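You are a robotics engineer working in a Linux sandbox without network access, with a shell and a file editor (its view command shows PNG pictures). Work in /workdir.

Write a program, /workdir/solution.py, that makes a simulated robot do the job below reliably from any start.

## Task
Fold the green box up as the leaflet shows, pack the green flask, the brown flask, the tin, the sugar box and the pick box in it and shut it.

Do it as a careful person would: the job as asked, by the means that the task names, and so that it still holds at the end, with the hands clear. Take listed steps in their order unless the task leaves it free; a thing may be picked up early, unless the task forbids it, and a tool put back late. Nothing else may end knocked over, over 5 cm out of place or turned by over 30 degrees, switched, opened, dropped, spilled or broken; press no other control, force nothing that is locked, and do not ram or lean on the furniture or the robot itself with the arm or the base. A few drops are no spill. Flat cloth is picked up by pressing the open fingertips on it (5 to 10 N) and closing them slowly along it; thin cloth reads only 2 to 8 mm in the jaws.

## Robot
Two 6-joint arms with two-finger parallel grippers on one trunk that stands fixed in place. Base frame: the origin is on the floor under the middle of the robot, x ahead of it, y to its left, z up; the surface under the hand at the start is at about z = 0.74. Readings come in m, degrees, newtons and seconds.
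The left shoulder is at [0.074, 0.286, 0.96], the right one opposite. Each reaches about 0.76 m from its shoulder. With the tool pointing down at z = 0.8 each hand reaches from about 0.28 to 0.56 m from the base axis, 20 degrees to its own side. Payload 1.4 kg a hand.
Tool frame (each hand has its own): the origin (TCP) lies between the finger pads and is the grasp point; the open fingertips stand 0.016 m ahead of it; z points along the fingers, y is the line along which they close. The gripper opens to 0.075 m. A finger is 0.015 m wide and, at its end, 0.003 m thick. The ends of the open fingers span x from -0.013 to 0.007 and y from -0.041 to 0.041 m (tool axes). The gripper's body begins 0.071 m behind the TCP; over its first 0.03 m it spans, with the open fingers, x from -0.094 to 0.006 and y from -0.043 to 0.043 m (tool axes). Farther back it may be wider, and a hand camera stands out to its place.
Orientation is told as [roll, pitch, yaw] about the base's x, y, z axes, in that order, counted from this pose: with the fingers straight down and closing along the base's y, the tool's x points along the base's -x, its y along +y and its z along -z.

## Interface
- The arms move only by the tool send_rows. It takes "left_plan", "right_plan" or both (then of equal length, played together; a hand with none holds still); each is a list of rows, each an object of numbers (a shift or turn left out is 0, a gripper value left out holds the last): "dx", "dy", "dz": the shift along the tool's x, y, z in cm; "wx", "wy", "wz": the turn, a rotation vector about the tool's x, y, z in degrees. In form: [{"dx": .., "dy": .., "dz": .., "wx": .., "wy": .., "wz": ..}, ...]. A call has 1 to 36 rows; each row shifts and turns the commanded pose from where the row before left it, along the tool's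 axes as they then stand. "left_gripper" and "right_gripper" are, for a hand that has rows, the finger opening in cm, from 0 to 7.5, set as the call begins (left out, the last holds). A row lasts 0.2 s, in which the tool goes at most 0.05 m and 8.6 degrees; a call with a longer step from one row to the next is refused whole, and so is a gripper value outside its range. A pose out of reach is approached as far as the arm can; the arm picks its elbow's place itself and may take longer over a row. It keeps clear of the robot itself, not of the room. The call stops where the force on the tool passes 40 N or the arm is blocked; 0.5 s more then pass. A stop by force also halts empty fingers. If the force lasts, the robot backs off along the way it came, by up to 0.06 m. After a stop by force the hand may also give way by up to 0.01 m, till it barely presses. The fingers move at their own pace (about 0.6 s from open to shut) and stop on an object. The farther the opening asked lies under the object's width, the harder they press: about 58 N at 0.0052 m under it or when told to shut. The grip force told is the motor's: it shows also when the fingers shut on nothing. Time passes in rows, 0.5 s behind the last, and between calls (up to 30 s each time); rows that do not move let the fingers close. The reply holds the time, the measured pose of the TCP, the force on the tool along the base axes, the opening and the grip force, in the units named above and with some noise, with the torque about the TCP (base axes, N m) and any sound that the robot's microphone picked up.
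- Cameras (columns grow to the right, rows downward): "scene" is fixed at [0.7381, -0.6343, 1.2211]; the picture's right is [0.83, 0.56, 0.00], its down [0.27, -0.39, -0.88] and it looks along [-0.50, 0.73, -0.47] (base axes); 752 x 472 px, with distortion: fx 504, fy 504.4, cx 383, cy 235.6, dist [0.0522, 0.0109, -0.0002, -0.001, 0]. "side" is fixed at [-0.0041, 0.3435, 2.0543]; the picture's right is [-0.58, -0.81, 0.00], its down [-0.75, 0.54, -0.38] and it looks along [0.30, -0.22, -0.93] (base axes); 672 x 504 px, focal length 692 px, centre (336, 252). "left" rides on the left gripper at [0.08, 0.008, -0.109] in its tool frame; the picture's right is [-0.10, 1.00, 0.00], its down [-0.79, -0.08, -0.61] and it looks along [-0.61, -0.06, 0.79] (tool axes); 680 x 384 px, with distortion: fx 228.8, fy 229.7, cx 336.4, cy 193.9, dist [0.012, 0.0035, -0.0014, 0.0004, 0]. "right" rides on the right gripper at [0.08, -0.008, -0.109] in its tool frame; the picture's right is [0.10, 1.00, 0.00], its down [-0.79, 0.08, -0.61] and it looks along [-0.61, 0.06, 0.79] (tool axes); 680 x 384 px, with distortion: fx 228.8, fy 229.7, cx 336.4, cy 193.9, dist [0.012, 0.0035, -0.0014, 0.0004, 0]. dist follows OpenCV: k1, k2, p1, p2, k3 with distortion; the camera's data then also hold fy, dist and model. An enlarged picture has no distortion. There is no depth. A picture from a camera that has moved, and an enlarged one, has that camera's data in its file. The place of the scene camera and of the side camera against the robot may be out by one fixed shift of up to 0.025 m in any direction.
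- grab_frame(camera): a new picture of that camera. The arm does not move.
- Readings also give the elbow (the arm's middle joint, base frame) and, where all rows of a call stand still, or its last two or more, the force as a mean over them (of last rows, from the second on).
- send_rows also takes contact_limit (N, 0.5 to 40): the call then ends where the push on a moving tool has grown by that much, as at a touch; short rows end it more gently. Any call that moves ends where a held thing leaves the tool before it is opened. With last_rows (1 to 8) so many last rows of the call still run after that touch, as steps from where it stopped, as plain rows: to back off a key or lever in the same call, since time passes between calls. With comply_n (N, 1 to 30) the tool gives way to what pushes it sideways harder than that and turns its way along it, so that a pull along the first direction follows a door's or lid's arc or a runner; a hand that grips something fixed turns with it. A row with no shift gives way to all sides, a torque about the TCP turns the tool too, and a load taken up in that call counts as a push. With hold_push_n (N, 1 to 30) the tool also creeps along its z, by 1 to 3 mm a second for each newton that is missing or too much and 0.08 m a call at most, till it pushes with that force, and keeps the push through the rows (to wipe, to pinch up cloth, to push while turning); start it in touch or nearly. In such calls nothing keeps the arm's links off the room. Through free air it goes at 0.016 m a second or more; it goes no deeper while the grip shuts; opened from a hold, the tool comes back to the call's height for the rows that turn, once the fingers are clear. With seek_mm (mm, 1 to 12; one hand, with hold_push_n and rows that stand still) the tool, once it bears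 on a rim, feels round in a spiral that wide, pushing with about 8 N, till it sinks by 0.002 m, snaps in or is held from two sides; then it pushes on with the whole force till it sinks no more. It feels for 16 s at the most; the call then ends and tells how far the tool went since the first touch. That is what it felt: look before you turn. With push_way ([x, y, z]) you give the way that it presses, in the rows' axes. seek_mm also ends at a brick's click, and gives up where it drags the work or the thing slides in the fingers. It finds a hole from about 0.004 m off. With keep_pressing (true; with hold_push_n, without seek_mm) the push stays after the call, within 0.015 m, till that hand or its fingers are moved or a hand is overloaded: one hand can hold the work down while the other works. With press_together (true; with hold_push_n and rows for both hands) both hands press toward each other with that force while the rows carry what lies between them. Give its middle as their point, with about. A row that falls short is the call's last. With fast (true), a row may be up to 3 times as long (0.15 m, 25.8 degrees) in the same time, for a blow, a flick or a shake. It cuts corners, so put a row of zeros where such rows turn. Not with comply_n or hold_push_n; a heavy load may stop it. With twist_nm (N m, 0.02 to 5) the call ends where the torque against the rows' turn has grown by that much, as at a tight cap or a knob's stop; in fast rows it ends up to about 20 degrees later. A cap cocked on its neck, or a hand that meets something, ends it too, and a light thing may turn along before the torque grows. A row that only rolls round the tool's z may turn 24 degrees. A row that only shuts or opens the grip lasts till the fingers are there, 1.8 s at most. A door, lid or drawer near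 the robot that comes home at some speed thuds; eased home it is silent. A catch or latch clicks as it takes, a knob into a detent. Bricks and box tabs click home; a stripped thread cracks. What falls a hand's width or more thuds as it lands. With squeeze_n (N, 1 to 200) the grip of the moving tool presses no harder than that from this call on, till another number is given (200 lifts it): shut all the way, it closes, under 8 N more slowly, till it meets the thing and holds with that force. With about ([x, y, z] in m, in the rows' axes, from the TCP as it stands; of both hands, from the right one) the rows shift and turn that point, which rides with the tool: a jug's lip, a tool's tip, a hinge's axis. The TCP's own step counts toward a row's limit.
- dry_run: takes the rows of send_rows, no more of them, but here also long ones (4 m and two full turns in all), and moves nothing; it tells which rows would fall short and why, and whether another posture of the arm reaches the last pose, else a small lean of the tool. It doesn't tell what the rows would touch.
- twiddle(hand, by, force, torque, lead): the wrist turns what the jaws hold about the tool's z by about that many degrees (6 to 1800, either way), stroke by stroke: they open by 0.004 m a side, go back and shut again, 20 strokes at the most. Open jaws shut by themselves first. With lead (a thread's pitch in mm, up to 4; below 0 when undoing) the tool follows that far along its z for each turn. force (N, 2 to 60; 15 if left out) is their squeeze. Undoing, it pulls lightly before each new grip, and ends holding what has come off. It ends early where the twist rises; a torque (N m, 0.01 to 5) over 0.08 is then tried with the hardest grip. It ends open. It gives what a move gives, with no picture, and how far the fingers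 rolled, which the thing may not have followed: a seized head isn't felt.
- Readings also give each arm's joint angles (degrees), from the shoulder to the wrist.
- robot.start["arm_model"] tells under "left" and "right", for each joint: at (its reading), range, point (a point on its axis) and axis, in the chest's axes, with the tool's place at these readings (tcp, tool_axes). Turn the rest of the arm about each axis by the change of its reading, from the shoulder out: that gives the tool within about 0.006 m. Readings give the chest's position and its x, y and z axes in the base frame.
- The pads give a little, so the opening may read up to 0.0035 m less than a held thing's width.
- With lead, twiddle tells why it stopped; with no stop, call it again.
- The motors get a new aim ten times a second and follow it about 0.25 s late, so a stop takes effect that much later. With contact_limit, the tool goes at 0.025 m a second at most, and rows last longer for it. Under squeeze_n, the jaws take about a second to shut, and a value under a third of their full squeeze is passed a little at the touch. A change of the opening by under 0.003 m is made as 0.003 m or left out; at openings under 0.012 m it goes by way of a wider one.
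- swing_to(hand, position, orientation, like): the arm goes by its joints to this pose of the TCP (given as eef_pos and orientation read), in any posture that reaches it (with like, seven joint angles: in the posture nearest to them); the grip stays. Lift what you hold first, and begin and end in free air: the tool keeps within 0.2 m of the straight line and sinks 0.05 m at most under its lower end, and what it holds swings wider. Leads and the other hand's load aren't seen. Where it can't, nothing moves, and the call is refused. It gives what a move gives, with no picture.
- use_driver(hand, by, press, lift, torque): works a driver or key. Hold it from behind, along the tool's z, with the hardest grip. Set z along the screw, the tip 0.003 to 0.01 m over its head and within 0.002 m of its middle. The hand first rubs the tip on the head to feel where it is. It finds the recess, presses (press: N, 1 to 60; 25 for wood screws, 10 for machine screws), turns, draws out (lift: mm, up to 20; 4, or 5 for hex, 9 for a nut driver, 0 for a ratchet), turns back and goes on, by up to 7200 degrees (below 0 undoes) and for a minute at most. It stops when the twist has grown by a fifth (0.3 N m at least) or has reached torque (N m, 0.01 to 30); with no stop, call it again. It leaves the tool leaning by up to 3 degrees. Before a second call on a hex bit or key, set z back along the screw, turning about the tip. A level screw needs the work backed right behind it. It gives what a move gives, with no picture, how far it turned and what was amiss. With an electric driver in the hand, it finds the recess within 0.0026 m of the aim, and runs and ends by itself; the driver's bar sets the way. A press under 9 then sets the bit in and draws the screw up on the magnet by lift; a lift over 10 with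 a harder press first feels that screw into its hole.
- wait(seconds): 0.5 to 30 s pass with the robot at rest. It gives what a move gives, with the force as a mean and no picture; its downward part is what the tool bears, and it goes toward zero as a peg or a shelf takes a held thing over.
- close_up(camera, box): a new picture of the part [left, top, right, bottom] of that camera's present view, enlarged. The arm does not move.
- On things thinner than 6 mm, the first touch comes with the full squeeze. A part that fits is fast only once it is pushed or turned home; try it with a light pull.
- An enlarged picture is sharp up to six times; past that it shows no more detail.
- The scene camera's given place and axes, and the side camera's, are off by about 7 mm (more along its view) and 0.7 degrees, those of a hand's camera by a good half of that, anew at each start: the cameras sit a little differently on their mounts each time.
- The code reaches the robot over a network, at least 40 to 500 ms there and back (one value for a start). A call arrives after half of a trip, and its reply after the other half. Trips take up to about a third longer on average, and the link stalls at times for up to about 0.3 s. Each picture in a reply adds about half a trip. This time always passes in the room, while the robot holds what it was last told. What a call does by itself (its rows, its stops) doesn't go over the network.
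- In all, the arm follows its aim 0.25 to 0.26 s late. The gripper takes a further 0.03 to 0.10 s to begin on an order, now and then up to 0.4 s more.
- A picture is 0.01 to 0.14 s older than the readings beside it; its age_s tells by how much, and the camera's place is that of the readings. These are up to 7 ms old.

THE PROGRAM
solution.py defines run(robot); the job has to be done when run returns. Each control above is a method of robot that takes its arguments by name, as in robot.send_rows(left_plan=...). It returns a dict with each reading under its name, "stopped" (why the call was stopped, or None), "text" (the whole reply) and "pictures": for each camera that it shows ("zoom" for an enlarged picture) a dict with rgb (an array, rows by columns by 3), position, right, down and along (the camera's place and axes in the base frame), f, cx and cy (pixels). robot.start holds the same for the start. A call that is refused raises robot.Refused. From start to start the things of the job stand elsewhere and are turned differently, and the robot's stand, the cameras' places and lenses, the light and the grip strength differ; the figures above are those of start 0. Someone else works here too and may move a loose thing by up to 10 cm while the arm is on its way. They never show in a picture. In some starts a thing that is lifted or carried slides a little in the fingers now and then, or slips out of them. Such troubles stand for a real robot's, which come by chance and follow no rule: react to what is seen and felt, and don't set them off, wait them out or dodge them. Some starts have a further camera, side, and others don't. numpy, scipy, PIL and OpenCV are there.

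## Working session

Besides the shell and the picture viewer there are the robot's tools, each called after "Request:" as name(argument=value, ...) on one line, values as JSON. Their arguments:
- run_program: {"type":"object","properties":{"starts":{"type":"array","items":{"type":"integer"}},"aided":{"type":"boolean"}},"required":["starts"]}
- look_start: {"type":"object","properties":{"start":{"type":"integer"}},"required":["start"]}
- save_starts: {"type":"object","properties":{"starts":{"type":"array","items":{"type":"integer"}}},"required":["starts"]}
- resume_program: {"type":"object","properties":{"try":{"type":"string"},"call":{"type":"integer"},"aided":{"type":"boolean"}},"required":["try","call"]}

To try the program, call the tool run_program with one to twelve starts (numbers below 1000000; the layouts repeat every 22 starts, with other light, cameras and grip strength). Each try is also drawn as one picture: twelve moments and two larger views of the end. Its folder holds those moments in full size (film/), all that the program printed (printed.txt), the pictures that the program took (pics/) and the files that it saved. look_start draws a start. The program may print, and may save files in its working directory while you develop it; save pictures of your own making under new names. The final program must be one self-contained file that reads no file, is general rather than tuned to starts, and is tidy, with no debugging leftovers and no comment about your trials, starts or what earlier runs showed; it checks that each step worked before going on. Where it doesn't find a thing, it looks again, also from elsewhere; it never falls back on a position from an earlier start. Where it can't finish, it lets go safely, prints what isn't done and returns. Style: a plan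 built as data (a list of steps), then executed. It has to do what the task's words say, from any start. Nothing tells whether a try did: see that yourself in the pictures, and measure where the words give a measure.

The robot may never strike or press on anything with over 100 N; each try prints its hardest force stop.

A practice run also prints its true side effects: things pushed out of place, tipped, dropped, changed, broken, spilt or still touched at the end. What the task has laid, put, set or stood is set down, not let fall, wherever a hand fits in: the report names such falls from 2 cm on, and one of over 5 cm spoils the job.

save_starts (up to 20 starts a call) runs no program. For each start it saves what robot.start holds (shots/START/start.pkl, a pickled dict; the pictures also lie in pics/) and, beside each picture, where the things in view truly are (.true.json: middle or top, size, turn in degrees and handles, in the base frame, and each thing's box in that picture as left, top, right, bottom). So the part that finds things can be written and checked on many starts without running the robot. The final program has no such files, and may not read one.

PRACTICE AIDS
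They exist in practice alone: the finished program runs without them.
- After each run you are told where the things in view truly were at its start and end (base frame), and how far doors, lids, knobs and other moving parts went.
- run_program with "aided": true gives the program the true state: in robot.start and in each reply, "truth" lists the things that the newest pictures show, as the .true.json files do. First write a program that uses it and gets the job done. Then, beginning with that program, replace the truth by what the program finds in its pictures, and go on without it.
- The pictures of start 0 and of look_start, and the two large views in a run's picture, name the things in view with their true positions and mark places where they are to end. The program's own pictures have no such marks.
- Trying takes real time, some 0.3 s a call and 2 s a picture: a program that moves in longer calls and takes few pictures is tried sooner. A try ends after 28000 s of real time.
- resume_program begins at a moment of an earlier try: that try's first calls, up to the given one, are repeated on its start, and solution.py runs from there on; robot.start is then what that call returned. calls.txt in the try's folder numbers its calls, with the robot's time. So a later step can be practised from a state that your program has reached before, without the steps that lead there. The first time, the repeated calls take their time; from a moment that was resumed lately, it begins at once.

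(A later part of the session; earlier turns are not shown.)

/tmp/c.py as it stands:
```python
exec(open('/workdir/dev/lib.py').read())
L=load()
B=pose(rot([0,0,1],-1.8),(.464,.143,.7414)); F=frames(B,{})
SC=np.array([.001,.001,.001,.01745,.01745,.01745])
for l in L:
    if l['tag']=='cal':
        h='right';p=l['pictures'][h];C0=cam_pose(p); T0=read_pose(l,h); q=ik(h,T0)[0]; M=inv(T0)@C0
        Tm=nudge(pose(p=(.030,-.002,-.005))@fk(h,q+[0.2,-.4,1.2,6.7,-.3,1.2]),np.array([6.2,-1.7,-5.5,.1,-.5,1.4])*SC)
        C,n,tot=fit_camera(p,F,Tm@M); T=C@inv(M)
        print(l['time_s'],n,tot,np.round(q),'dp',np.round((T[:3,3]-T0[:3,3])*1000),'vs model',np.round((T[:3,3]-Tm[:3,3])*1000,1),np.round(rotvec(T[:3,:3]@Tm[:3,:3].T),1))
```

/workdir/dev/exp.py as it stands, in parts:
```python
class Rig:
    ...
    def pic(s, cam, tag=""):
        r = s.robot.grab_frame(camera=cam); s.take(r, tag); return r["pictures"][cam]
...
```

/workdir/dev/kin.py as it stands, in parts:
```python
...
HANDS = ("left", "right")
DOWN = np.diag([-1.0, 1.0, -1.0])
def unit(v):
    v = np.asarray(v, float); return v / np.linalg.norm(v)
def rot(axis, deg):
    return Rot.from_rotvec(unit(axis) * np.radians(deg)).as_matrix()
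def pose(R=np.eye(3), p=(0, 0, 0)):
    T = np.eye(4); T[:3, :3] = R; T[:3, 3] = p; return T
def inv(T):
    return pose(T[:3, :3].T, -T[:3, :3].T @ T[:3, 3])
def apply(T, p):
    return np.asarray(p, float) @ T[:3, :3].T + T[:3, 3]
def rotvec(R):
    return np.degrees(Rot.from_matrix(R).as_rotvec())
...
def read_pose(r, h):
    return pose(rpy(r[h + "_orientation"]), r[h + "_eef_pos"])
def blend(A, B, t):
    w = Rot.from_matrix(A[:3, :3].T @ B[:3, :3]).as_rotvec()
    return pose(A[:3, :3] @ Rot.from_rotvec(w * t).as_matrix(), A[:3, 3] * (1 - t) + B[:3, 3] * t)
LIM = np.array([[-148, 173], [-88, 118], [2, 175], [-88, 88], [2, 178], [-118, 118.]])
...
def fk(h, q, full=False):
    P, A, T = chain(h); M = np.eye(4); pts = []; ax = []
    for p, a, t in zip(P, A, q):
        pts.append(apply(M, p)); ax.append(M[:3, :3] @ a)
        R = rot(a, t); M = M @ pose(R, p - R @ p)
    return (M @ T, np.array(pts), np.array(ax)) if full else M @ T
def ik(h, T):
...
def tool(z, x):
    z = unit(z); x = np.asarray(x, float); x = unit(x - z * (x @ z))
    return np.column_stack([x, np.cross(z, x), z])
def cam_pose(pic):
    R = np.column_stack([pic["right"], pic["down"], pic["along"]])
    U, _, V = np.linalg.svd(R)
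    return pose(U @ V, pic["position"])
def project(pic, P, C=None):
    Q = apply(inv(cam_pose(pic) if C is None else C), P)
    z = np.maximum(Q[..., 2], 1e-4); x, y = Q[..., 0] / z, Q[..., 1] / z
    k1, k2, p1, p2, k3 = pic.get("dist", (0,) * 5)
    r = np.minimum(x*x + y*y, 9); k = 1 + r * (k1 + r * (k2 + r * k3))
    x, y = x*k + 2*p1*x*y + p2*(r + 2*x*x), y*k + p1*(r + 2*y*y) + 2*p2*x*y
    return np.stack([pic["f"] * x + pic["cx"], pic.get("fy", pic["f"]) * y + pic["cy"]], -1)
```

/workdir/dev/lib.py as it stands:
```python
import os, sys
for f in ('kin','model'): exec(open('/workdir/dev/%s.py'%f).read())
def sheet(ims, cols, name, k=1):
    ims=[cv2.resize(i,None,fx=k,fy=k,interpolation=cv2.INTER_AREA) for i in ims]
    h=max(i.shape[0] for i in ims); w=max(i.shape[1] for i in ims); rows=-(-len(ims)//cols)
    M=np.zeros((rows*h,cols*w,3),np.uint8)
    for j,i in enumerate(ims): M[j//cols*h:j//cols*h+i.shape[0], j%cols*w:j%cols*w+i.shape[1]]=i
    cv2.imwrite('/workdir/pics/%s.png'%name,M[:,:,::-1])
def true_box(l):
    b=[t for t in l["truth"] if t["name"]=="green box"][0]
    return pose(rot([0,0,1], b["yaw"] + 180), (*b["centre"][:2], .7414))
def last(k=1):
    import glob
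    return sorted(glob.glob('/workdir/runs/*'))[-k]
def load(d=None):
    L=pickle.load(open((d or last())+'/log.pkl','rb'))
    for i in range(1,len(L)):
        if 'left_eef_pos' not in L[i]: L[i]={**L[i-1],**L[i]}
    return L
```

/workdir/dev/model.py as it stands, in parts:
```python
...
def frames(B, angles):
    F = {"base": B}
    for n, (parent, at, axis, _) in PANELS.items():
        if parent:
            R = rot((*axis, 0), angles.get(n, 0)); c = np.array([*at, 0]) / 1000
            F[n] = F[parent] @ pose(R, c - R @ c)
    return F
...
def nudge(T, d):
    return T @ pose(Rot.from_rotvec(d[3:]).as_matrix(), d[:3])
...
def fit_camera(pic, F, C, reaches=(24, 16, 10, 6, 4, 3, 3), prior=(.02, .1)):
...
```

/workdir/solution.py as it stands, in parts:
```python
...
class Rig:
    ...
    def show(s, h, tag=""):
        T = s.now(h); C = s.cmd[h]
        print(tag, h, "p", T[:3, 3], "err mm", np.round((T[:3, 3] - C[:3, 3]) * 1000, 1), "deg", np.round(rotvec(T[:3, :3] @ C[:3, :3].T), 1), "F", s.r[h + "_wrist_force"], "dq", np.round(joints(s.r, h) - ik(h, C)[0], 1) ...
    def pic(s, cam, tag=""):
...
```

```bash
cd /workdir; python3 /tmp/c.py
```

```text
7.2 150 222 [ 39.  30.  93.  51.  69. -25.] dp [  2. -29.   3.] vs model [0.5 0.1 2.4] [ 0.2 -0.3 -0.1]
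10.0 139 196 [36. 62. 53. 55. 56. 22.] dp [-15. -21.   2.] vs model [-16.6   1.6   1.1] [-0.2 -0.2  0.3]
12.9 171 199 [ 28.  56.  49.  58.  65. -26.] dp [-21. -20.  -7.] vs model [-19.    2.3  -0.6] [-0.2  0.2  0.1]
15.3 142 211 [ 39.  34.  90.  51.  67. -26.] dp [  2. -30.   2.] vs model [ 0.7 -0.6  0.9] [ 0.3 -0.1 -0.2]
17.3 176 248 [46. 29. 98. 36. 92. -8.] dp [ -0. -31.  -4.] vs model [-0.3 -0.   1. ] [ 0.4  0.1 -0.1]
19.3 142 181 [ 55.  47.  61.  52.  94. -11.] dp [  6. -36.  -5.] vs model [-0.2 -1.3  2.1] [ 0.2 -0.1 -0.2]
21.1 144 181 [ 45.  50.  56.  54.  81. -12.] dp [ -6. -31.  -4.] vs model [-7.7 -0.4  1.9] [-0.2 -0.2  0.1]
24.0 138 197 [36. 62. 52. 56. 56. 22.] dp [-16. -21.   2.] vs model [-17.1   1.    1. ] [-0.3 -0.1  0.3]
26.9 171 197 [ 28.  56.  48.  58.  65. -26.] dp [-21. -20.  -7.] vs model [-19.    2.4  -0.5] [-0.2  0.3  0.1]
28.7 158 203 [ 33.  45.  69.  54.  66. -25.] dp [ -8. -26.  -3.] vs model [-6.9 -0.7  0.3] [ 0.1  0.  -0.2]
30.7 145 217 [ 39.  34.  90.  51.  67. -26.] dp [  2. -29.   2.] vs model [ 0.6 -0.3  0.2] [ 0.4 -0.3 -0.2]
33.6 111 139 [50. 68. 42. 38. 84. -0.] dp [-10. -33. -13.] vs model [-13.8  -1.4   0.8] [-0.3  0.1 -0.1]
35.2 127 152 [50. 61. 49. 39. 85.  0.] dp [ -7. -32. -13.] vs model [-10.6  -0.1  -0.5] [-0.3  0.1  0.1]
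36.8 137 172 [50. 52. 64. 40. 85.  1.] dp [  0. -33.  -9.] vs model [-2.4 -0.3  0.4] [-0.1  0.1 -0. ]
40.2 201 276 [20. 21. 90. 69. 81.  1.] dp [ -5. -13.   6.] vs model [0.8 1.4 0. ] [ 0.2 -0.6  0. ]
42.1 234 277 [10. 28. 82. 69. 80. -1.] dp [-12.  -6.   8.] vs model [-4.   2.5  1.9] [ 0.1 -0.6  0.2]
```

```bash
cd /workdir
cat > dev/core.py <<'EOF'
def rays(pic, xy):
    K = np.array([[pic["f"], 0, pic["cx"]], [0, pic.get("fy", pic["f"]), pic["cy"]], [0, 0, 1]])
    n = cv2.undistortPoints(np.asarray(xy, float).reshape(-1, 1, 2), K, np.array(pic.get("dist", (0,) * 5), float))[:, 0]
    return np.column_stack([n, np.ones(len(n))])
def green_mask(rgb):
    f = cv2.GaussianBlur(rgb.astype(np.float32), (0, 0), 1)
    r, g, b = f[..., 0], f[..., 1], f[..., 2]
    return (g > 1.14 * r + 2) & (g > 1.04 * b + 2) & (g > 30)
def _flat_distance():
    m = np.zeros((800, 1000), np.uint8)
    for poly in OUTLINE.values():
        cv2.fillPoly(m, [np.round((poly[:, 1::-1] * 1000 + [550, 400]) * 16).astype(np.int32)], 1, shift=4)
    m = cv2.morphologyEx(m, cv2.MORPH_CLOSE, np.ones((7, 7), np.uint8))
    return (cv2.distanceTransform(1 - m, cv2.DIST_L2, 5) - cv2.distanceTransform(m, cv2.DIST_L2, 5)) / 1000
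FLAT_DISTANCE = _flat_distance()
def flat_distance(P):
    return ndimage.map_coordinates(FLAT_DISTANCE, (P[:, :2] * 1000 + [400, 550]).T, order=1, mode="nearest")
def find_blank(pic, C, guess=None):
    """Pose of the camera in the frame of the flat blank, and the share of the green border that fits."""
    m = cv2.morphologyEx(green_mask(pic["rgb"]).astype(np.uint8), cv2.MORPH_CLOSE, np.ones((5, 5), np.uint8))
    n, lab, stats, _ = cv2.connectedComponentsWithStats(m)
    if n < 2: return None, 0
    m = (lab == 1 + stats[1:, 4].argmax()).astype(np.uint8)
    xy = max(cv2.findContours(m, cv2.RETR_EXTERNAL, cv2.CHAIN_APPROX_NONE)[0], key=len)[:, 0]
    H, W = m.shape; lum = pic["rgb"].mean(2)
    dark = cv2.morphologyEx(((lum < .62 * np.median(lum[m > 0])) & (m == 0)).astype(np.uint8), cv2.MORPH_OPEN, np.ones((6, 6), np.uint8))
    dark = cv2.dilate(dark, np.ones((9, 9), np.uint8))
    xy = xy[(xy[:, 0] > 2) & (xy[:, 0] < W - 3) & (xy[:, 1] > 2) & (xy[:, 1] < H - 3) & (dark[xy[:, 1], xy[:, 0]] == 0)]
    if len(xy) < 80: return None, 0
    D = rays(pic, xy[::max(1, len(xy) // 250)]); body = np.argwhere(m > 0)[:, ::-1]; Din = rays(pic, body[::max(1, len(body) // 150)])
    def on_card(X, D):
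        d = D @ X[:3, :3].T
        return X[:3, 3] + d * ((THICK / 2 - X[2, 3]) / np.minimum(d[:, 2], -.03))[:, None]
    if guess is None:
        X = pose(p=(0, 0, -TABLE)) @ C; P = on_card(X, D); mid = (np.percentile(P, 3, 0) + np.percentile(P, 97, 0)) / 2
        seeds = [pose(p=(0, dv, 0)) @ pose(rot((0, 0, 1), -a)) @ pose(p=-mid * [1, 1, 0]) @ X for a in range(0, 360, 30) for dv in (-.13, -.065, 0)]
    else:
        seeds = [inv(guess) @ C]
    best = (None, -1)
    for X0 in seeds:
        def place(x): return pose(rot((0, 0, 1), x[2]), (x[0], x[1], 0)) @ nudge(X0, np.r_[0, 0, 0, np.radians(x[3:6])]) + pose(np.zeros((3, 3)), (0, 0, x[6])) - np.diag([0, 0, 0, 1])
        def res(x):
            X = place(x)
            return np.r_[flat_distance(on_card(X, D)), np.maximum(flat_distance(on_card(X, Din)), 0), x[3:6] * .001, x[6] * .3]
        x = np.zeros(7)
        for scale in (.03, .01, .004):
            x = least_squares(res, x, loss="cauchy", f_scale=scale, x_scale=[.01, .01, 2, 2, 2, 2, .01], diff_step=None, max_nfev=15).x
        r = res(x); score = np.mean(np.abs(r[:len(D)]) < .003) - np.mean(r[len(D):-4] > .003)
        if score > best[1]: best = (place(x), score)
    return best
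def level(B):
    return pose(rot((0, 0, 1), np.degrees(np.arctan2(B[1, 0] - B[0, 1], B[0, 0] + B[1, 1]))), (B[0, 3], B[1, 3], TABLE + THICK / 2))
def cam_mount(h):
    s = 1 if h == "left" else -1
    return pose(tool((-.61, -.06 * s, .79), (-.0977 * s, .9952, 0)), (.08, .008 * s, -.109))
def gravity_load(h, q):
    T, P, A = fk(h, q, True); mass = (1.5, 1, .5, .9)
    at = ((P[1] + P[2]) / 2, (P[2] + P[3]) / 2, (P[3] + P[4]) / 2, P[4] + T[:3, 2] * .05)
    return T, P, A, np.array([0] + [sum(A[j] @ np.cross(at[k] - P[j], (0, 0, -9.81 * mass[k])) for k in range(j - 1, 4)) for j in range(1, 5)] + [0])
SAG = np.array([0, .09, .13, .35, .7, 0])
FRICTION = np.array([.4, 1.4, 1.05, .7, .5, .6])
class Arm:
    """What is known of one arm: where its hand truly is for given joint readings."""
    SIGMA = np.r_[2, 2, 2, 5, 2, 2, 20, 20, 12, .4, .4, 4, 4, 4, .5, .5, .5]
    def __init__(self, name):
        self.name = name; self.x = np.zeros(17); self.seen = []; self.local = None
        self.foot = pose(p=(.06, .3 if name == "left" else -.3, .92))
    def rigid(self, q, x, sag=None):
        sag = gravity_load(self.name, q)[3] * SAG if sag is None else sag
        return nudge(self.foot, np.r_[x[6:9] / 1000, np.radians(x[9:11]), 0]) @ inv(self.foot) @ fk(self.name, q + x[:6] + sag)
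    def mount(self, x=None):
        x = self.x if x is None else x
        return nudge(cam_mount(self.name), np.r_[x[11:14] / 1000, np.radians(x[14:17])])
    @staticmethod
    def kernel(A, B):
        d = (((A[:, None] - B[None]) / [35, 25, 25, 50, 70, 200]) ** 2).sum(-1)
        return np.exp(-d / 2)
    def true_pose(self, q):
        T = self.rigid(q, self.x)
        if self.local is None: return T
        d = (self.kernel(q[None], self.local[0]) @ self.local[1])[0]
        return pose(Rot.from_rotvec(np.radians(d[3:])).as_matrix() @ T[:3, :3], T[:3, 3] + d[:3] / 1000)
    def joints_for(self, T):
        G = T
        for _ in range(5):
            q, margin = ik(self.name, G); N = self.true_pose(q); F = fk(self.name, q)
            G = pose(T[:3, :3] @ N[:3, :3].T @ F[:3, :3], F[:3, 3] + T[:3, 3] - N[:3, 3])
        return ik(self.name, G)
    def learn(self, q, C):
        self.seen.append((q, C, gravity_load(self.name, q)[3] * SAG))
        Q = np.array([s[0] for s in self.seen]); K = self.kernel(Q, Q); I = np.eye(len(Q))
        Ks = [K * s ** 2 + I * n ** 2 for s, n in ((5, .8), (2, .8), (1.5, .8), (.2, .2), (.2, .2), (.2, .2))]
        white = [np.linalg.inv(np.linalg.cholesky(k)) for k in Ks]
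        def errors(x):
            M = inv(self.mount(x)); out = []
            for q, C, sag in self.seen:
                T, N = C @ M, self.rigid(q, x, sag)
                out.append(np.r_[(T[:3, 3] - N[:3, 3]) * 1000, rotvec(T[:3, :3] @ N[:3, :3].T)])
            return np.array(out)
        def res(x):
            E = errors(x)
            return np.concatenate([w @ E[:, i] for i, w in enumerate(white)] + [x / self.SIGMA])
        self.x = least_squares(res, self.x, max_nfev=3).x
        E = errors(self.x); S = (5, 2, 1.5, .2, .2, .2)
        self.local = Q, np.column_stack([S[i] ** 2 * np.linalg.solve(Ks[i], E[:, i]) for i in range(6)])
class Hands:
    """Moves the hands along true poses, making up for the joints' friction."""
    def __init__(self, robot):
        self.robot = robot; self.r = robot.start; self.log = []
        self.arm = {h: Arm(h) for h in HANDS}
        self.cmd = {h: read_pose(self.r, h) for h in HANDS}
        self.aim = {h: self.q(h) for h in HANDS}
        self.lead = {h: np.zeros(6) for h in HANDS}
    def q(self, h): return ik(h, read_pose(self.r, h))[0]
    def now(self, h): return self.arm[h].true_pose(self.q(h))
    def goal(self, h): return self.arm[h].true_pose(self.aim[h])
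    def take(self, r, tag=""):
        if "left_eef_pos" in r: self.r = r
        self.log.append({**self.r, **r, "tag": tag, "pictures": dict(r["pictures"]), "T": {h: self.now(h) for h in HANDS}, "goal": {h: self.goal(h) for h in HANDS}, "mount": {h: self.arm[h].mount() for h in HANDS}})
        return r
    def play(self, Q, grips=None, tag="", **options):
        """Q: per hand, a list of joint aims, one per row."""
        rows = {}
        for h, qs in Q.items():
            rows[h] = []
            for q in qs:
                self.lead[h] = np.clip(self.lead[h] + 6 * (q - self.aim[h]), -FRICTION, FRICTION); self.aim[h] = q
                rows[h].append(fk(h, np.clip(q + self.lead[h], LIM[:, 0] + .3, LIM[:, 1] - .3)))
        fine = {h: [] for h in rows}; last = dict(self.cmd)
        for i in range(len(next(iter(rows.values())))):
            D = [inv(last[h]) @ rows[h][i] for h in rows]
            n = int(max(max(np.linalg.norm(d[:3, 3]) / .048, np.linalg.norm(rotvec(d[:3, :3])) / 8.4) for d in D)) + 1
            for h in rows:
                fine[h] += [blend(last[h], rows[h][i], (k + 1) / n) for k in range(n)]; last[h] = rows[h][i]
        for a in range(0, len(next(iter(fine.values()))), 36):
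            args = {h + "_gripper": float(np.clip(w * 100, 0, 7.5)) for h, w in (grips or {}).items()}
            for h in fine:
                args[h + "_plan"] = []
                for T in fine[h][a:a + 36]:
                    D = inv(self.cmd[h]) @ T; self.cmd[h] = T
                    args[h + "_plan"].append(dict(zip(("dx", "dy", "dz", "wx", "wy", "wz"), map(float, [*D[:3, 3] * 100, *rotvec(D[:3, :3])]))))
            r = self.take(self.robot.send_rows(**args, **options), tag)
            if r["stopped"]:
                print("STOP", tag, r["stopped"]); break
        return r
    def move(self, left=None, right=None, speed=.1, turn=30, hold=1, grips=None, **options):
        paths = {h: [p] if isinstance(p, np.ndarray) else list(p) for h, p in (("left", left), ("right", right)) if p is not None}
        for h in grips or {}:
            paths.setdefault(h, [self.goal(h)])
        Q = {h: [] for h in paths}; last = {h: self.goal(h) for h in paths}
        for i in range(max(len(p) for p in paths.values())):
            to = {h: p[min(i, len(p) - 1)] for h, p in paths.items()}
            D = [inv(last[h]) @ to[h] for h in paths]
            n = int(max(max(np.linalg.norm(d[:3, 3]) / speed, np.linalg.norm(rotvec(d[:3, :3])) / turn) for d in D) / .2) + 1
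            for h in paths:
                for k in range(n):
                    q, margin = self.arm[h].joints_for(blend(last[h], to[h], (k + 1) / n))
                    if margin < 0: print("out of reach", h, options.get("tag"), np.round(q), round(margin, 1))
                    Q[h].append(q)
            last = to
        return self.play({h: qs + qs[-1:] * hold for h, qs in Q.items()}, grips, **options)
    def swing(self, left=None, right=None, grips=None, **options):
        """Moves by the joints, for long ways through free air."""
        to = {h: self.arm[h].joints_for(T)[0] for h, T in (("left", left), ("right", right)) if T is not None}
        n = int(max(np.abs((q - self.aim[h]) / [4, 4, 5, 6, 6, 8]).max() for h, q in to.items())) + 1
        return self.play({h: list(np.linspace(self.aim[h], q, n + 1)[1:]) + [q] for h, q in to.items()}, grips, **options)
    def settle(self, *hands, tol=.001, rounds=3):
        for _ in range(rounds):
            off = [h for h in hands if np.linalg.norm(self.now(h)[:3, 3] - self.goal(h)[:3, 3]) > tol]
            if not off: return
            for h in off:
                e = self.aim[h] - self.q(h); lag = self.lead[h] + e
                self.lead[h] = np.where(np.abs(e) < .1, self.lead[h], np.where(e * lag > 0, np.sign(e) * np.maximum(np.abs(lag), FRICTION * .8), np.sign(e) * FRICTION * .7))
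            rows = {h: fk(h, self.aim[h] + self.lead[h]) for h in off}; args = {}
            for h, T in rows.items():
                D = inv(self.cmd[h]) @ T; self.cmd[h] = T
                args[h + "_plan"] = [dict(zip(("dx", "dy", "dz", "wx", "wy", "wz"), map(float, [*D[:3, 3] * 100, *rotvec(D[:3, :3])]))), {}]
            self.take(self.robot.send_rows(**args), "settle")
    def picture(self, cam, tag=""):
        return self.take(self.robot.grab_frame(camera=cam), tag)["pictures"][cam]
    def camera(self, h): return self.now(h) @ self.arm[h].mount()
EOF
sed -i '1a from scipy import ndimage\nfrom scipy.optimize import least_squares' dev/kin.py
sed -i "s/for f in ('kin','model')/for f in ('kin','model','core')/" dev/lib.py
cat > /tmp/a.py <<'EOF'
exec(open('/workdir/dev/lib.py').read())
import json
for s in range(20):
    d=pickle.load(open(f'shots/{s}/start.pkl','rb')); out=[]
    b=[t for t in json.load(open(f'shots/{s}/pics/000_side.true.json'))['things'] if t['name']=='green box'][0]
    Bt=pose(rot([0,0,1], b["yaw"] + 180), (*b["centre"][:2], .7414))
    for cam in ('left','scene'):
        p=d['pictures'][cam]; t=time.time(); C=cam_pose(p)
        X,sc=find_blank(p,C)
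        X,n,tot=fit_camera(p,frames(np.eye(4),{}),X,reaches=(6,4,3))
        B=C@inv(X)
        out.append('%s %.2f %d/%d %s %s %.1fs'%(cam,sc,n,tot,np.round((B[:3,3]-Bt[:3,3])*1000),np.round(rotvec(B[:3,:3]@Bt[:3,:3].T),1),time.time()-t))
    print(s,*out)
EOF
python3 /tmp/a.py
```

```text
0 left 1.00 242/280 [ 12. -28.  -3.] [-1.8  0.1 -5.6] 1.3s scene 0.97 264/272 [  0. -17.   1.] [-0.4  0.6 -0.3] 1.0s
1 left 0.99 235/262 [5. 2. 4.] [ 1.4  2.4 -2.3] 1.2s scene 0.85 256/266 [ 1.  6. -0.] [-0.3  0.1 -0.3] 1.2s
2 left 1.00 210/243 [-15.   1.  -5.] [-1.1  3.6  0.5] 1.2s scene 0.82 180/275 [ 1. -4. 15.] [ 0.1 -0.   1. ] 1.2s
3 left 0.99 230/280 [  8. -16.  -8.] [-2.   0.1 -1.6] 1.2s scene 0.80 183/272 [-1.  1.  4.] [ 0.4  0.3 -0.1] 1.2s
4 left 0.96 150/182 [-6. 17. 10.] [ 2.4  2.2 -0.6] 1.1s scene 0.90 260/270 [-38. -10.  23.] [ 0.6 -0.4  0.5] 1.1s
5 left 1.00 239/282 [  9. -20.   0.] [-2.1 -1.3 -1.6] 1.1s scene 0.71 184/268 [-8. -9. 22.] [ 0.6  0.1 -0.6] 1.2s
6 left 1.00 240/283 [ 9. -5. -2.] [-0.3 -1.2 -1.2] 1.1s scene 0.89 262/270 [12. -6. 20.] [ 0.5 -0.1 -0. ] 1.1s
7 left 0.99 239/283 [-15.  16.  -6.] [1.3 2.6 1.8] 1.1s scene 0.92 260/264 [12.  6. 11.] [ 0.2 -0.8 -0.8] 1.2s
8 left 0.99 224/264 [-5. 10. -2.] [ 0.8 -0.1  2.8] 1.0s scene 0.93 187/275 [  8. -26. -11.] [-0.9 -0.2 -0.4] 1.2s
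9 left 0.90 230/279 [-2. 20. -1.] [ 2.5  3.1 -0.6] 1.1s scene 0.85 257/264 [-10.   0.  16.] [0.4 0.  0.7] 1.0s
10 left 1.00 177/204 [-12.  -8.  -2.] [-1.4 -0.9  3.7] 1.0s scene 0.78 256/265 [-13.   5.   5.] [-0.   0.1  0.8] 1.2s
11 left 0.93 230/281 [  2. -28.   4.] [-3.9 -4.3  1.6] 1.1s scene 0.78 248/267 [10.  3.  5.] [-0.  -0.4  0. ] 1.1s
12 left 1.00 228/283 [-7. 12. -1.] [ 0.2 -0.3  5.6] 1.1s scene 0.90 262/267 [-8.  0. 10.] [0.2 0.  0.6] 1.0s
13 left 0.98 223/280 [11. -9.  1.] [-0.3 -1.3 -1.2] 1.0s scene 0.90 261/268 [-5.  6. 15.] [ 0.4 -0.1  0.1] 1.1s
14 left 0.98 233/280 [ 18. -28.  -1.] [-2.2 -1.1 -4.2] 1.0s scene 0.72 170/269 [5. 5. 7.] [ 0.6  0.3 -0.5] 1.1s
15 left 0.87 236/280 [ 14. -23.  -8.] [-2.4 -1.6 -2.6] 1.0s scene 0.54 191/266 [14. 19. -3.] [-0.3 -0.3  0.2] 1.1s
16 left 1.00 214/283 [11.  3.  2.] [ 3.9  1.5 -5.1] 1.0s scene 0.88 183/279 [-15. -16.  -1.] [-0.1  1.  -0.6] 0.9s
17 left 1.00 228/282 [ 10. -19.  -2.] [-2.  -0.7 -2.2] 1.0s scene 0.93 262/268 [-10. -10.  22.] [0.8 0.1 0.6] 1.0s
18 left 0.86 218/283 [-1.  1.  1.] [ 0.6  1.1 -1.7] 1.0s scene 0.86 259/268 [-21. -16.  -2.] [-0.6  0.1  0.3] 1.1s
19 left 0.99 223/283 [ 2.  3. -1.] [ 2.   0.7 -0.6] 1.1s scene 0.73 232/269 [-6. -2. 19.] [ 0.2 -0.4  0.6] 1.1s
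```

```bash
cd /workdir; cat > dev/exp.py <<'EOF'
class Rig(Hands):
    def __getstate__(s): return {k: v for k, v in s.__dict__.items() if k not in ("robot", "log", "r")}
    def mark(s, name):
        d = s.__getstate__(); d["arm"] = {h: a.__dict__ for h, a in s.arm.items()}; d["calls"] = s.calls0 + len(s.log)
        pickle.dump(d, open("ck_%s.pkl" % name, "wb")); print("checkpoint", name, d["calls"])
    def restore(s, path):
        d = pickle.load(open(path, "rb"))
        for h, a in d.pop("arm").items(): s.arm[h].__dict__.update(a)
        s.__dict__.update(d); s.calls0 = d["calls"]
        if "left_eef_pos" not in s.r: s.r = s.robot.wait(seconds=.5); s.calls0 += 1
    calls0 = 0
    def zoom(s, cam, P, size, tag=""):
        p = s.fixed[cam]; H, W = p["rgb"].shape[:2]
        c = project(p, np.array(P)); k = size * p["f"] / np.linalg.norm(np.array(P) - p["position"]) / 2
        b = [max(0, c[0] - k * W / H), max(0, c[1] - k), min(W, c[0] + k * W / H), min(H, c[1] + k)]
        return s.take(s.robot.close_up(camera=cam, box=[int(v) for v in b]), tag)["pictures"]["zoom"]
    def show(s, h, tag=""):
        T = inv(s.B) @ s.now(h); G = inv(s.B) @ s.goal(h); out = []
        for t in s.log[-1].get("truth", []):
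            if "now" in t and abs(t["now"]) > .5: out.append("%s=%.0f" % (t["name"][10:].replace("left", "far").replace("right", "near"), t["now"]))
            elif t["name"] == "green box": out.append("box %s %s t%s" % (t["centre"], t["yaw"], t["tilt"]))
        print(tag, h[0], "tip", np.round(apply(T, (0, 0, .016)) * 1000), "err", np.round((T[:3, 3] - G[:3, 3]) * 1000), "F", s.r[h + "_wrist_force"], "w %.1f %.0fN" % (s.r[h + "_gripper_width"] * 1000, s.r[h + "_gripper_force"]), "|", ", ".join(sorted(out)))
    def save(s): pickle.dump(s.log, open("log.pkl", "wb"))
    def see_flat(s, h, pic=None):
        pic = pic or s.picture(h, "cal"); C = s.camera(h)
        X, sc = find_blank(pic, C, s.B)
        if X is None: return
        C2, n, tot = fit_camera(pic, frames(s.B, {}), s.B @ X, reaches=(6, 4, 3))
        if n > 60 and n > .55 * tot: s.arm[h].learn(s.q(h), C2)
        print("cal", h, n, tot, np.round((C2 @ inv(s.arm[h].mount()) - C @ inv(s.arm[h].mount()))[:3, 3] * 1000, 1))
    def begin(s):
        P = s.robot.start["pictures"]; s.fixed = {c: P[c] for c in ("scene", "side") if c in P}
        flat = frames(np.eye(4), {})
        X = {c: fit_camera(P[c], flat, find_blank(P[c], cam_pose(P[c]))[0], reaches=(6, 4, 3))[0] for c in ("left", "scene")}
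        B = level(cam_pose(P["scene"]) @ inv(X["scene"])); tip = (B @ X["left"] @ inv(cam_mount("left")))[:3, 3]
        B[:2, 3] += (read_pose(s.r, "left")[:3, 3] - tip)[:2]; s.B = B; print("B", B[:3, 3])
        s.arm["left"].learn(s.q("left"), B @ X["left"])
        for h, views in (("left", [(-.06, .05, .12, 0, 0, 15), (0, 0, .1, 80, 0, 20), (.03, .02, .1, -75, 20, 10), (0, 0, .1, 0, -25, 35)]),
                         ("right", [(-.08, -.25, .14, 0, 0, 25), (-.03, -.2, .1, 70, 0, 30), (0, -.15, .1, -70, 15, 35), (0, -.1, .1, 0, -20, 45)])):
            if h == "right": s.swing(left=pose(rot((0, 0, 1), 20) @ DOWN, (.3, .42, .95)))
            for u, v, z, spin, lean, tilt in views:
                p = apply(B, (u, v, z)); e = unit(p - [.06, .3 if h == "left" else -.3, p[2]])
                s.swing(**{h: pose(rot(np.cross(e, (0, 0, 1)), tilt) @ rot(e, lean) @ rot((0, 0, 1), spin) @ tool((0, 0, -1), -e), p)}); s.see_flat(h)
        s.swing(right=pose(DOWN, (.3, -.3, .97)))
        print({h: np.round(a.x, 1) for h, a in s.arm.items()})
def tip_pose(R, p, y=0, x=0):
    return pose(R, np.asarray(p, float) - R @ (x, y, .016))
EOF
cat > dev/mk.sh <<'EOF'
#!/bin/bash
cd /workdir; cat dev/kin.py dev/model.py dev/core.py dev/exp.py "$@" > solution.py
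EOF
cat > dev/e2.py <<'EOF'
def run(robot):
    g = Rig(robot); g.begin(); g.mark("cal")
    try:
        B = g.B; h = "left"
        def P(beta, w, ua=.098, z=-.008):
            R = rot((0, -1, 0), beta) @ tool((0, 0, -1), (0, 1, 0))
            s = np.sign(R[0, 1])
            return B @ tip_pose(R, (ua, 0, z), y=-s * w / 2)
        g.swing(left=P(0, .07, z=.08), grips={h: .07}); g.move(left=P(0, .07, z=.03)); g.settle(h); g.see_flat(h)
        g.move(left=P(-2, .07, z=.006), speed=.05); g.settle(h); g.show(h, "hover"); g.mark("hover")
        g.move(left=P(-2, .07), speed=.03); g.show(h, "press"); g.zoom("scene", apply(B, (.12, 0, .03)), .2, "v")
        for beta, w in [(-2, .064), (-2, .058), (4, .058), (10, .058), (17, .055), (25, .05), (28, .04), (28, .03), (28, .02), (28, .012), (38, .012), (45, .012)]:
            g.move(left=P(beta, w), grips={h: w}, speed=.04, turn=15); g.show(h, "%d %.3f" % (beta, w))
            if beta in (10, 25, 45) or w == .02: g.zoom("scene", apply(B, (.12, 0, .03)), .2, "v")
        g.move(left=P(0, .02), grips={h: .02}); g.show(h, "back")
        g.move(left=P(0, .07), grips={h: .07}); g.show(h, "open")
        g.move(left=P(0, .07, z=.09)); g.show(h, "up"); g.zoom("scene", apply(B, (.12, 0, .03)), .2, "v")
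        for i in range(3): g.take(robot.wait(seconds=10)); g.show(h, "wait")
    finally: g.save()
EOF
cat > dev/v.py <<'EOF'
exec(open('/workdir/dev/lib.py').read())
tag=sys.argv[1] if len(sys.argv)>1 else 'v'; cols=int(sys.argv[2]) if len(sys.argv)>2 else 3; k=float(sys.argv[3]) if len(sys.argv)>3 else .6
L=load(sys.argv[4] if len(sys.argv)>4 else None); ims=[]
for l in L:
    if l['tag'].startswith(tag):
        for p in l['pictures'].values():
            im=(255*(p['rgb']/255.)**.75).astype(np.uint8); cv2.putText(im,l['tag'],(5,25),0,.8,(255,255,0),2); ims.append(im)
sheet(ims,cols,'v',k)
EOF
dev/mk.sh dev/e2.py
```

```text
(no output)
```

Request:
run_program(starts=[0], aided=true)

```text
start 0: the program ran to its end; ended at 116 s after 53 calls; force stops 0; side effects: none; picture: runs/007_start0/film.png
truly, at the start (base frame, m): green box middle [0.371, 0.251, 0.741], turned -179.0 degrees; green flask middle [0.387, -0.256, 0.758], turned -86.0 degrees; green box inside top [0.371, 0.249, 0.743], turned -179.0 degrees; brown flask middle [0.311, -0.262, 0.758], turned -86.0 degrees; tin middle [0.519, -0.201, 0.757], turned -86.0 degrees; sugar box middle [0.526, -0.291, 0.758], turned -86.0 degrees; pick box middle [0.456, -0.251, 0.757], turned -86.0 degrees; green box right lid wing middle [0.251, 0.035, 0.741], turned to 0.0 degrees (shut 90.0, open 0.0); green box lid middle [0.373, 0.04, 0.741], turned to 0.0 degrees (shut 90.0, open 0.0); green box right back ear middle [0.239, 0.142, 0.741], turned to 0.0 degrees (shut 90.0, open 0.0); green box back wall middle [0.372, 0.143, 0.741], turned to -0.0 degrees (shut 90.0, open 0.0); green box lid flap middle [0.374, -0.059, 0.741], turned to 0.0 degrees (shut 90.0, open 0.0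); kit goods board middle [0.418, -0.254, 0.744], turned -86.0 degrees; green box right side middle [0.238, 0.25, 0.741], turned to 0.0 degrees (shut 90.0, open 0.0); green box left lid wing middle [0.496, 0.038, 0.741], turned to 0.0 degrees (shut 90.0, open 0.0); green box left back ear middle [0.505, 0.145, 0.741], turned to 0.0 degrees (shut 90.0, open 0.0)
truly, at the end (base frame, m): green box middle [0.372, 0.25, 0.742], turned -180.0 degrees; green flask middle [0.387, -0.256, 0.758], turned -86.0 degrees; green box inside top [0.372, 0.249, 0.743], turned -180.0 degrees; brown flask middle [0.311, -0.262, 0.758], turned -86.0 degrees; tin middle [0.519, -0.201, 0.757], turned -86.0 degrees; sugar box middle [0.526, -0.291, 0.758], turned -86.0 degrees; pick box middle [0.456, -0.251, 0.757], turned -86.0 degrees; green box left side middle [0.505, 0.251, 0.742], turned to 0.6 degrees (shut 90.0, open 0.0); green box left front ear middle [0.505, 0.358, 0.742], turned to -0.0 degrees (shut 90.0, open 0.0); green box left back ear middle [0.506, 0.143, 0.742], turned to 0.0 degrees (shut 90.0, open 0.0); box leaflet middle [0.683, 0.213, 0.873], turned -92.0 degrees; green box front wall middle [0.372, 0.359, 0.742], turned to 0.0 degrees (shut 90.0, open 0.0); green box back wall middle [0.373, 0.142, 0.741], turned to -0.0 degrees (shut 90.0, open 0.0); green box wall top middle [0.371, 0.388, 0.742], turned to 0.0 degrees (shut 90.0, open 0.0); green box inner wall middle [0.371, 0.418, 0.742], turned to 0.0 degrees (shut 90.0, open 0.0); green box left lid wing middle [0.496, 0.036, 0.742], turned to 0.0 degrees (shut 90.0, open 0.0)
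truly, parts that move: green box right lid wing turns from 90 (shut) to 0 (open) degrees: 0 at the start, 0 to 0 on the way, 0 at the end; green box lid turns from 90 (shut) to 0 (open) degrees: 0 at the start, 0 to 0 on the way, 0 at the end; green box right back ear turns from 90 (shut) to 0 (open) degrees: 0 at the start, 0 to 0 on the way, 0 at the end; green box back wall turns from 90 (shut) to 0 (open) degrees: -0 at the start, -0 to -0 on the way, -0 at the end; green box lid flap turns from 90 (shut) to 0 (open) degrees: 0 at the start, 0 to 0 on the way, 0 at the end; green box right side turns from 90 (shut) to 0 (open) degrees: 0 at the start, 0 to 0 on the way, 0 at the end; green box left lid wing turns from 90 (shut) to 0 (open) degrees: 0 at the start, 0 to 0 on the way, 0 at the end; green box left back ear turns from 90 (shut) to 0 (open) degrees: 0 at the start, 0 to 0 on the way, 0 at the end
4. -0. -4.] F [6.6, -2.1, -1.3] w 69.9 0N | box [0.371, 0.251, 0.741] -179.0 t0
checkpoint hover 28
press l tip [130.  -1.  -3.] err [-3. -1.  6.] F [-0.1, -0.1, 6.9] w 69.9 0N | box [0.371, 0.251, 0.742] -179.0 t0
-2 0.064 l tip [130.  -1.  -1.] err [ 0. -1.  8.] F [8.6, -1.6, 3.2] w 64.2 1N | box [0.372, 0.251, 0.741] -179.0 t0, far side=1
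-2 0.058 l tip [131.  -1.  -1.] err [ 4. -1.  8.] F [7.2, -1.3, 3.3] w 58.5 2N | box [0.37, 0.251, 0.741] -179.0 t0, far side=2
4 0.058 l tip [130.  -1.   3.] err [ 3. -1.  9.] F [6.2, -1.5, 3.3] w 58.0 0N | box [0.37, 0.251, 0.741] -179.0 t0, far side=1
10 0.058 l tip [130.  -1.   6.] err [ 3. -1.  9.] F [5.1, -1.2, 3.2] w 58.0 0N | box [0.37, 0.251, 0.741] -179.0 t0, far side=1
17 0.055 l tip [128.  -1.   9.] err [ 4. -1.  9.] F [4.1, -2.0, 2.9] w 55.1 0N | box [0.371, 0.251, 0.741] -179.0 t0, far side=1
25 0.050 l tip [126.  -1.  13.] err [ 5. -1. 10.] F [3.8, -1.1, 2.7] w 49.9 0N | box [0.372, 0.251, 0.741] -179.0 t0, far side=1
28 0.040 l tip [122.  -1.  12.] err [ 6. -1. 10.] F [2.5, 0.5, 2.1] w 39.8 0N | box [0.372, 0.251, 0.741] -179.0 t0, far side=1
28 0.030 l tip [119.   0.  10.] err [ 7. -0. 11.] F [3.1, -0.3, 3.2] w 29.6 0N | box [0.372, 0.251, 0.741] -180.0 t0, far side=1
28 0.020 l tip [115.   1.   7.] err [ 8.  1. 10.] F [3.1, 0.1, 1.7] w 19.5 0N | box [0.372, 0.251, 0.741] -180.0 t0, far side=1
28 0.012 l tip [112.   1.   5.] err [ 8.  1. 10.] F [3.5, -0.5, 0.9] w 11.4 0N | box [0.372, 0.251, 0.741] -180.0 t0, far side=1
38 0.012 l tip [110.   1.   6.] err [ 7.  1. 10.] F [-0.6, 1.5, 6.3] w 11.4 0N | box [0.371, 0.251, 0.741] -179.0 t0, far side=1
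45 0.012 l tip [110.   1.   7.] err [ 7.  1. 10.] F [-1.1, -0.1, 7.4] w 11.4 0N | box [0.371, 0.251, 0.741] -179.0 t0, far side=1
back l tip [126.  -3.  -0.] err [17. -3.  8.] F [-5.8, -1.0, 4.1] w 20.3 0N | box [0.379, 0.251, 0.742] 180.0 t0, far side=1
open l tip [135.  -2.  -1.] err [ 1. -2.  7.] F [-6.1, 0.2, 4.0] w 70.2 0N | box [0.372, 0.25, 0.741] -180.0 t0, far side=1
up l tip [133.   2.  88.] err [ 0.  2. -2.] F [-0.3, -0.2, -2.0] w 70.2 0N | box [0.372, 0.25, 0.742] -180.0 t0, far side=1
wait l tip [134.   2.  90.] err [ 1.  2. -0.] F [0.4, -1.0, -2.2] w 70.2 0N | box [0.372, 0.25, 0.742] -180.0 t0, far side=1
wait l tip [135.   2.  91.] err [2. 2. 1.] F [1.4, -0.7, -1.3] w 70.2 0N | box [0.372, 0.25, 0.742] -180.0 t0, far side=1
wait l tip [136.   2.  93.] err [2. 2. 3.] F [1.1, -1.0, -2.3] w 70.2 0N | box [0.372, 0.25, 0.742] -180.0 t0, far side=1
```

```bash
cd /workdir; cat $(ls -d runs/* | tail -1)/printed.txt | head -32; python3 dev/v.py
```

```text
B [0.3657 0.2403 0.7414]
cal left 146 191 [  0.1 -12.6  -3.2]
cal left 124 150 [-6.3 -2.1 -0.9]
cal left 110 172 [ 1.9 -2.1  0.5]
cal left 145 156 [ 2.3 -1.5  0.1]
cal right 220 249 [-6.2 -3.9 10.1]
cal right 169 222 [-4.6 -5.8 -2.6]
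cal right 114 147 [-2.5  0.5 -0.4]
cal right 129 139 [-1.6  0.   1.2]
{'left': array([ 0.5, -0.9,  0.4,  1.1,  1.3,  5.3,  4.7, -7.9, -1.9, -0.2, -0.2,  3.6,  1.1,  2.6, -0.1,  0.2, -0.4]), 'right': array([  0.1,  -0.9,  -0.1,  -0.8,   1.1,   2.5,  -6.9, -10.5,   3.2,  -0. ,  -0.1,   3.6,   1. ,   0.4,   0.1,   0.1,   0.1])}
checkpoint cal 18
cal left 99 179 [0.7 0.9 1.5]
hover l tip [129.  -0.   1.] err [-4. -0. -4.] F [6.6, -2.1, -1.3] w 69.9 0N | box [0.371, 0.251, 0.741] -179.0 t0
checkpoint hover 28
press l tip [130.  -1.  -3.] err [-3. -1.  6.] F [-0.1, -0.1, 6.9] w 69.9 0N | box [0.371, 0.251, 0.742] -179.0 t0
-2 0.064 l tip [130.  -1.  -1.] err [ 0. -1.  8.] F [8.6, -1.6, 3.2] w 64.2 1N | box [0.372, 0.251, 0.741] -179.0 t0, far side=1
-2 0.058 l tip [131.  -1.  -1.] err [ 4. -1.  8.] F [7.2, -1.3, 3.3] w 58.5 2N | box [0.37, 0.251, 0.741] -179.0 t0, far side=2
4 0.058 l tip [130.  -1.   3.] err [ 3. -1.  9.] F [6.2, -1.5, 3.3] w 58.0 0N | box [0.37, 0.251, 0.741] -179.0 t0, far side=1
10 0.058 l tip [130.  -1.   6.] err [ 3. -1.  9.] F [5.1, -1.2, 3.2] w 58.0 0N | box [0.37, 0.251, 0.741] -179.0 t0, far side=1
17 0.055 l tip [128.  -1.   9.] err [ 4. -1.  9.] F [4.1, -2.0, 2.9] w 55.1 0N | box [0.371, 0.251, 0.741] -179.0 t0, far side=1
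25 0.050 l tip [126.  -1.  13.] err [ 5. -1. 10.] F [3.8, -1.1, 2.7] w 49.9 0N | box [0.372, 0.251, 0.741] -179.0 t0, far side=1
28 0.040 l tip [122.  -1.  12.] err [ 6. -1. 10.] F [2.5, 0.5, 2.1] w 39.8 0N | box [0.372, 0.251, 0.741] -179.0 t0, far side=1
28 0.030 l tip [119.   0.  10.] err [ 7. -0. 11.] F [3.1, -0.3, 3.2] w 29.6 0N | box [0.372, 0.251, 0.741] -180.0 t0, far side=1
28 0.020 l tip [115.   1.   7.] err [ 8.  1. 10.] F [3.1, 0.1, 1.7] w 19.5 0N | box [0.372, 0.251, 0.741] -180.0 t0, far side=1
28 0.012 l tip [112.   1.   5.] err [ 8.  1. 10.] F [3.5, -0.5, 0.9] w 11.4 0N | box [0.372, 0.251, 0.741] -180.0 t0, far side=1
38 0.012 l tip [110.   1.   6.] err [ 7.  1. 10.] F [-0.6, 1.5, 6.3] w 11.4 0N | box [0.371, 0.251, 0.741] -179.0 t0, far side=1
45 0.012 l tip [110.   1.   7.] err [ 7.  1. 10.] F [-1.1, -0.1, 7.4] w 11.4 0N | box [0.371, 0.251, 0.741] -179.0 t0, far side=1
back l tip [126.  -3.  -0.] err [17. -3.  8.] F [-5.8, -1.0, 4.1] w 20.3 0N | box [0.379, 0.251, 0.742] 180.0 t0, far side=1
open l tip [135.  -2.  -1.] err [ 1. -2.  7.] F [-6.1, 0.2, 4.0] w 70.2 0N | box [0.372, 0.25, 0.741] -180.0 t0, far side=1
up l tip [133.   2.  88.] err [ 0.  2. -2.] F [-0.3, -0.2, -2.0] w 70.2 0N | box [0.372, 0.25, 0.742] -180.0 t0, far side=1
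wait l tip [134.   2.  90.] err [ 1.  2. -0.] F [0.4, -1.0, -2.2] w 70.2 0N | box [0.372, 0.25, 0.742] -180.0 t0, far side=1
wait l tip [135.   2.  91.] err [2. 2. 1.] F [1.4, -0.7, -1.3] w 70.2 0N | box [0.372, 0.25, 0.742] -180.0 t0, far side=1
```

View /workdir/pics/v.png

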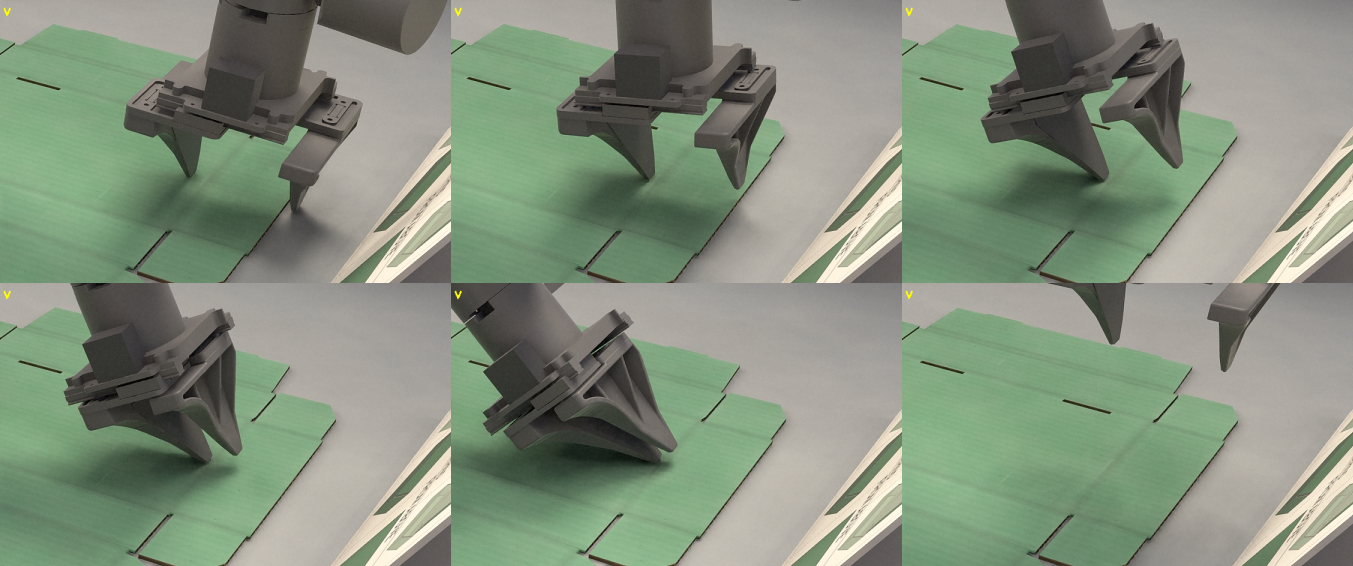

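```bash
cd /workdir; cat > dev/e2.py <<'EOF'
def run(robot):
    g = Rig(robot); g.restore("/workdir/runs/007_start0/ck_hover.pkl")
    try:
        B = g.B; h = "left"
        def P(beta, w, ua=.089, z=-.025):
            R = rot((0, -1, 0), beta) @ tool((0, 0, -1), (0, 1, 0))
            s = np.sign(R[0, 1])
            return B @ tip_pose(R, (ua, 0, z), y=-s * w / 2)
        g.move(left=P(-2, .075, z=.012), grips={h: .075}); g.settle(h)
        g.move(left=P(-2, .075), speed=.03); g.show(h, "press")
        g.move(left=P(-2, .067, ua=.084), grips={h: .067}); g.show(h, "close"); g.zoom("scene", apply(B, (.14, 0, .01)), .1, "v")
        for beta, w in [(1, .064), (4, .064), (7, .061), (11, .061), (17, .058), (25, .05), (28, .04), (28, .03), (28, .02), (28, .012), (38, .012), (45, .012)]:
            g.move(left=P(beta, w, ua=.086 if beta < 20 else .095), grips={h: w}, speed=.04, turn=15); g.show(h, "%d %.3f" % (beta, w))
            if beta in (4, 11, 25, 45): g.zoom("scene", apply(B, (.14, 0, .02)), .12, "v")
        g.move(left=P(0, .02, ua=.095, z=-.01), grips={h: .02}); g.show(h, "back")
        g.move(left=P(0, .07, z=-.01), grips={h: .07}); g.show(h, "open")
        g.move(left=P(0, .07, z=.09)); g.show(h, "up"); g.zoom("scene", apply(B, (.12, 0, .03)), .2, "v")
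        for i in range(2): g.take(robot.wait(seconds=10)); g.show(h, "wait")
    finally: g.save()
EOF
dev/mk.sh dev/e2.py; sed -n 27,29p runs/007_start0/calls.txt
```

```text
27 59.4 s send_rows
28 60.4 s send_rows
29 61.8 s send_rows
```

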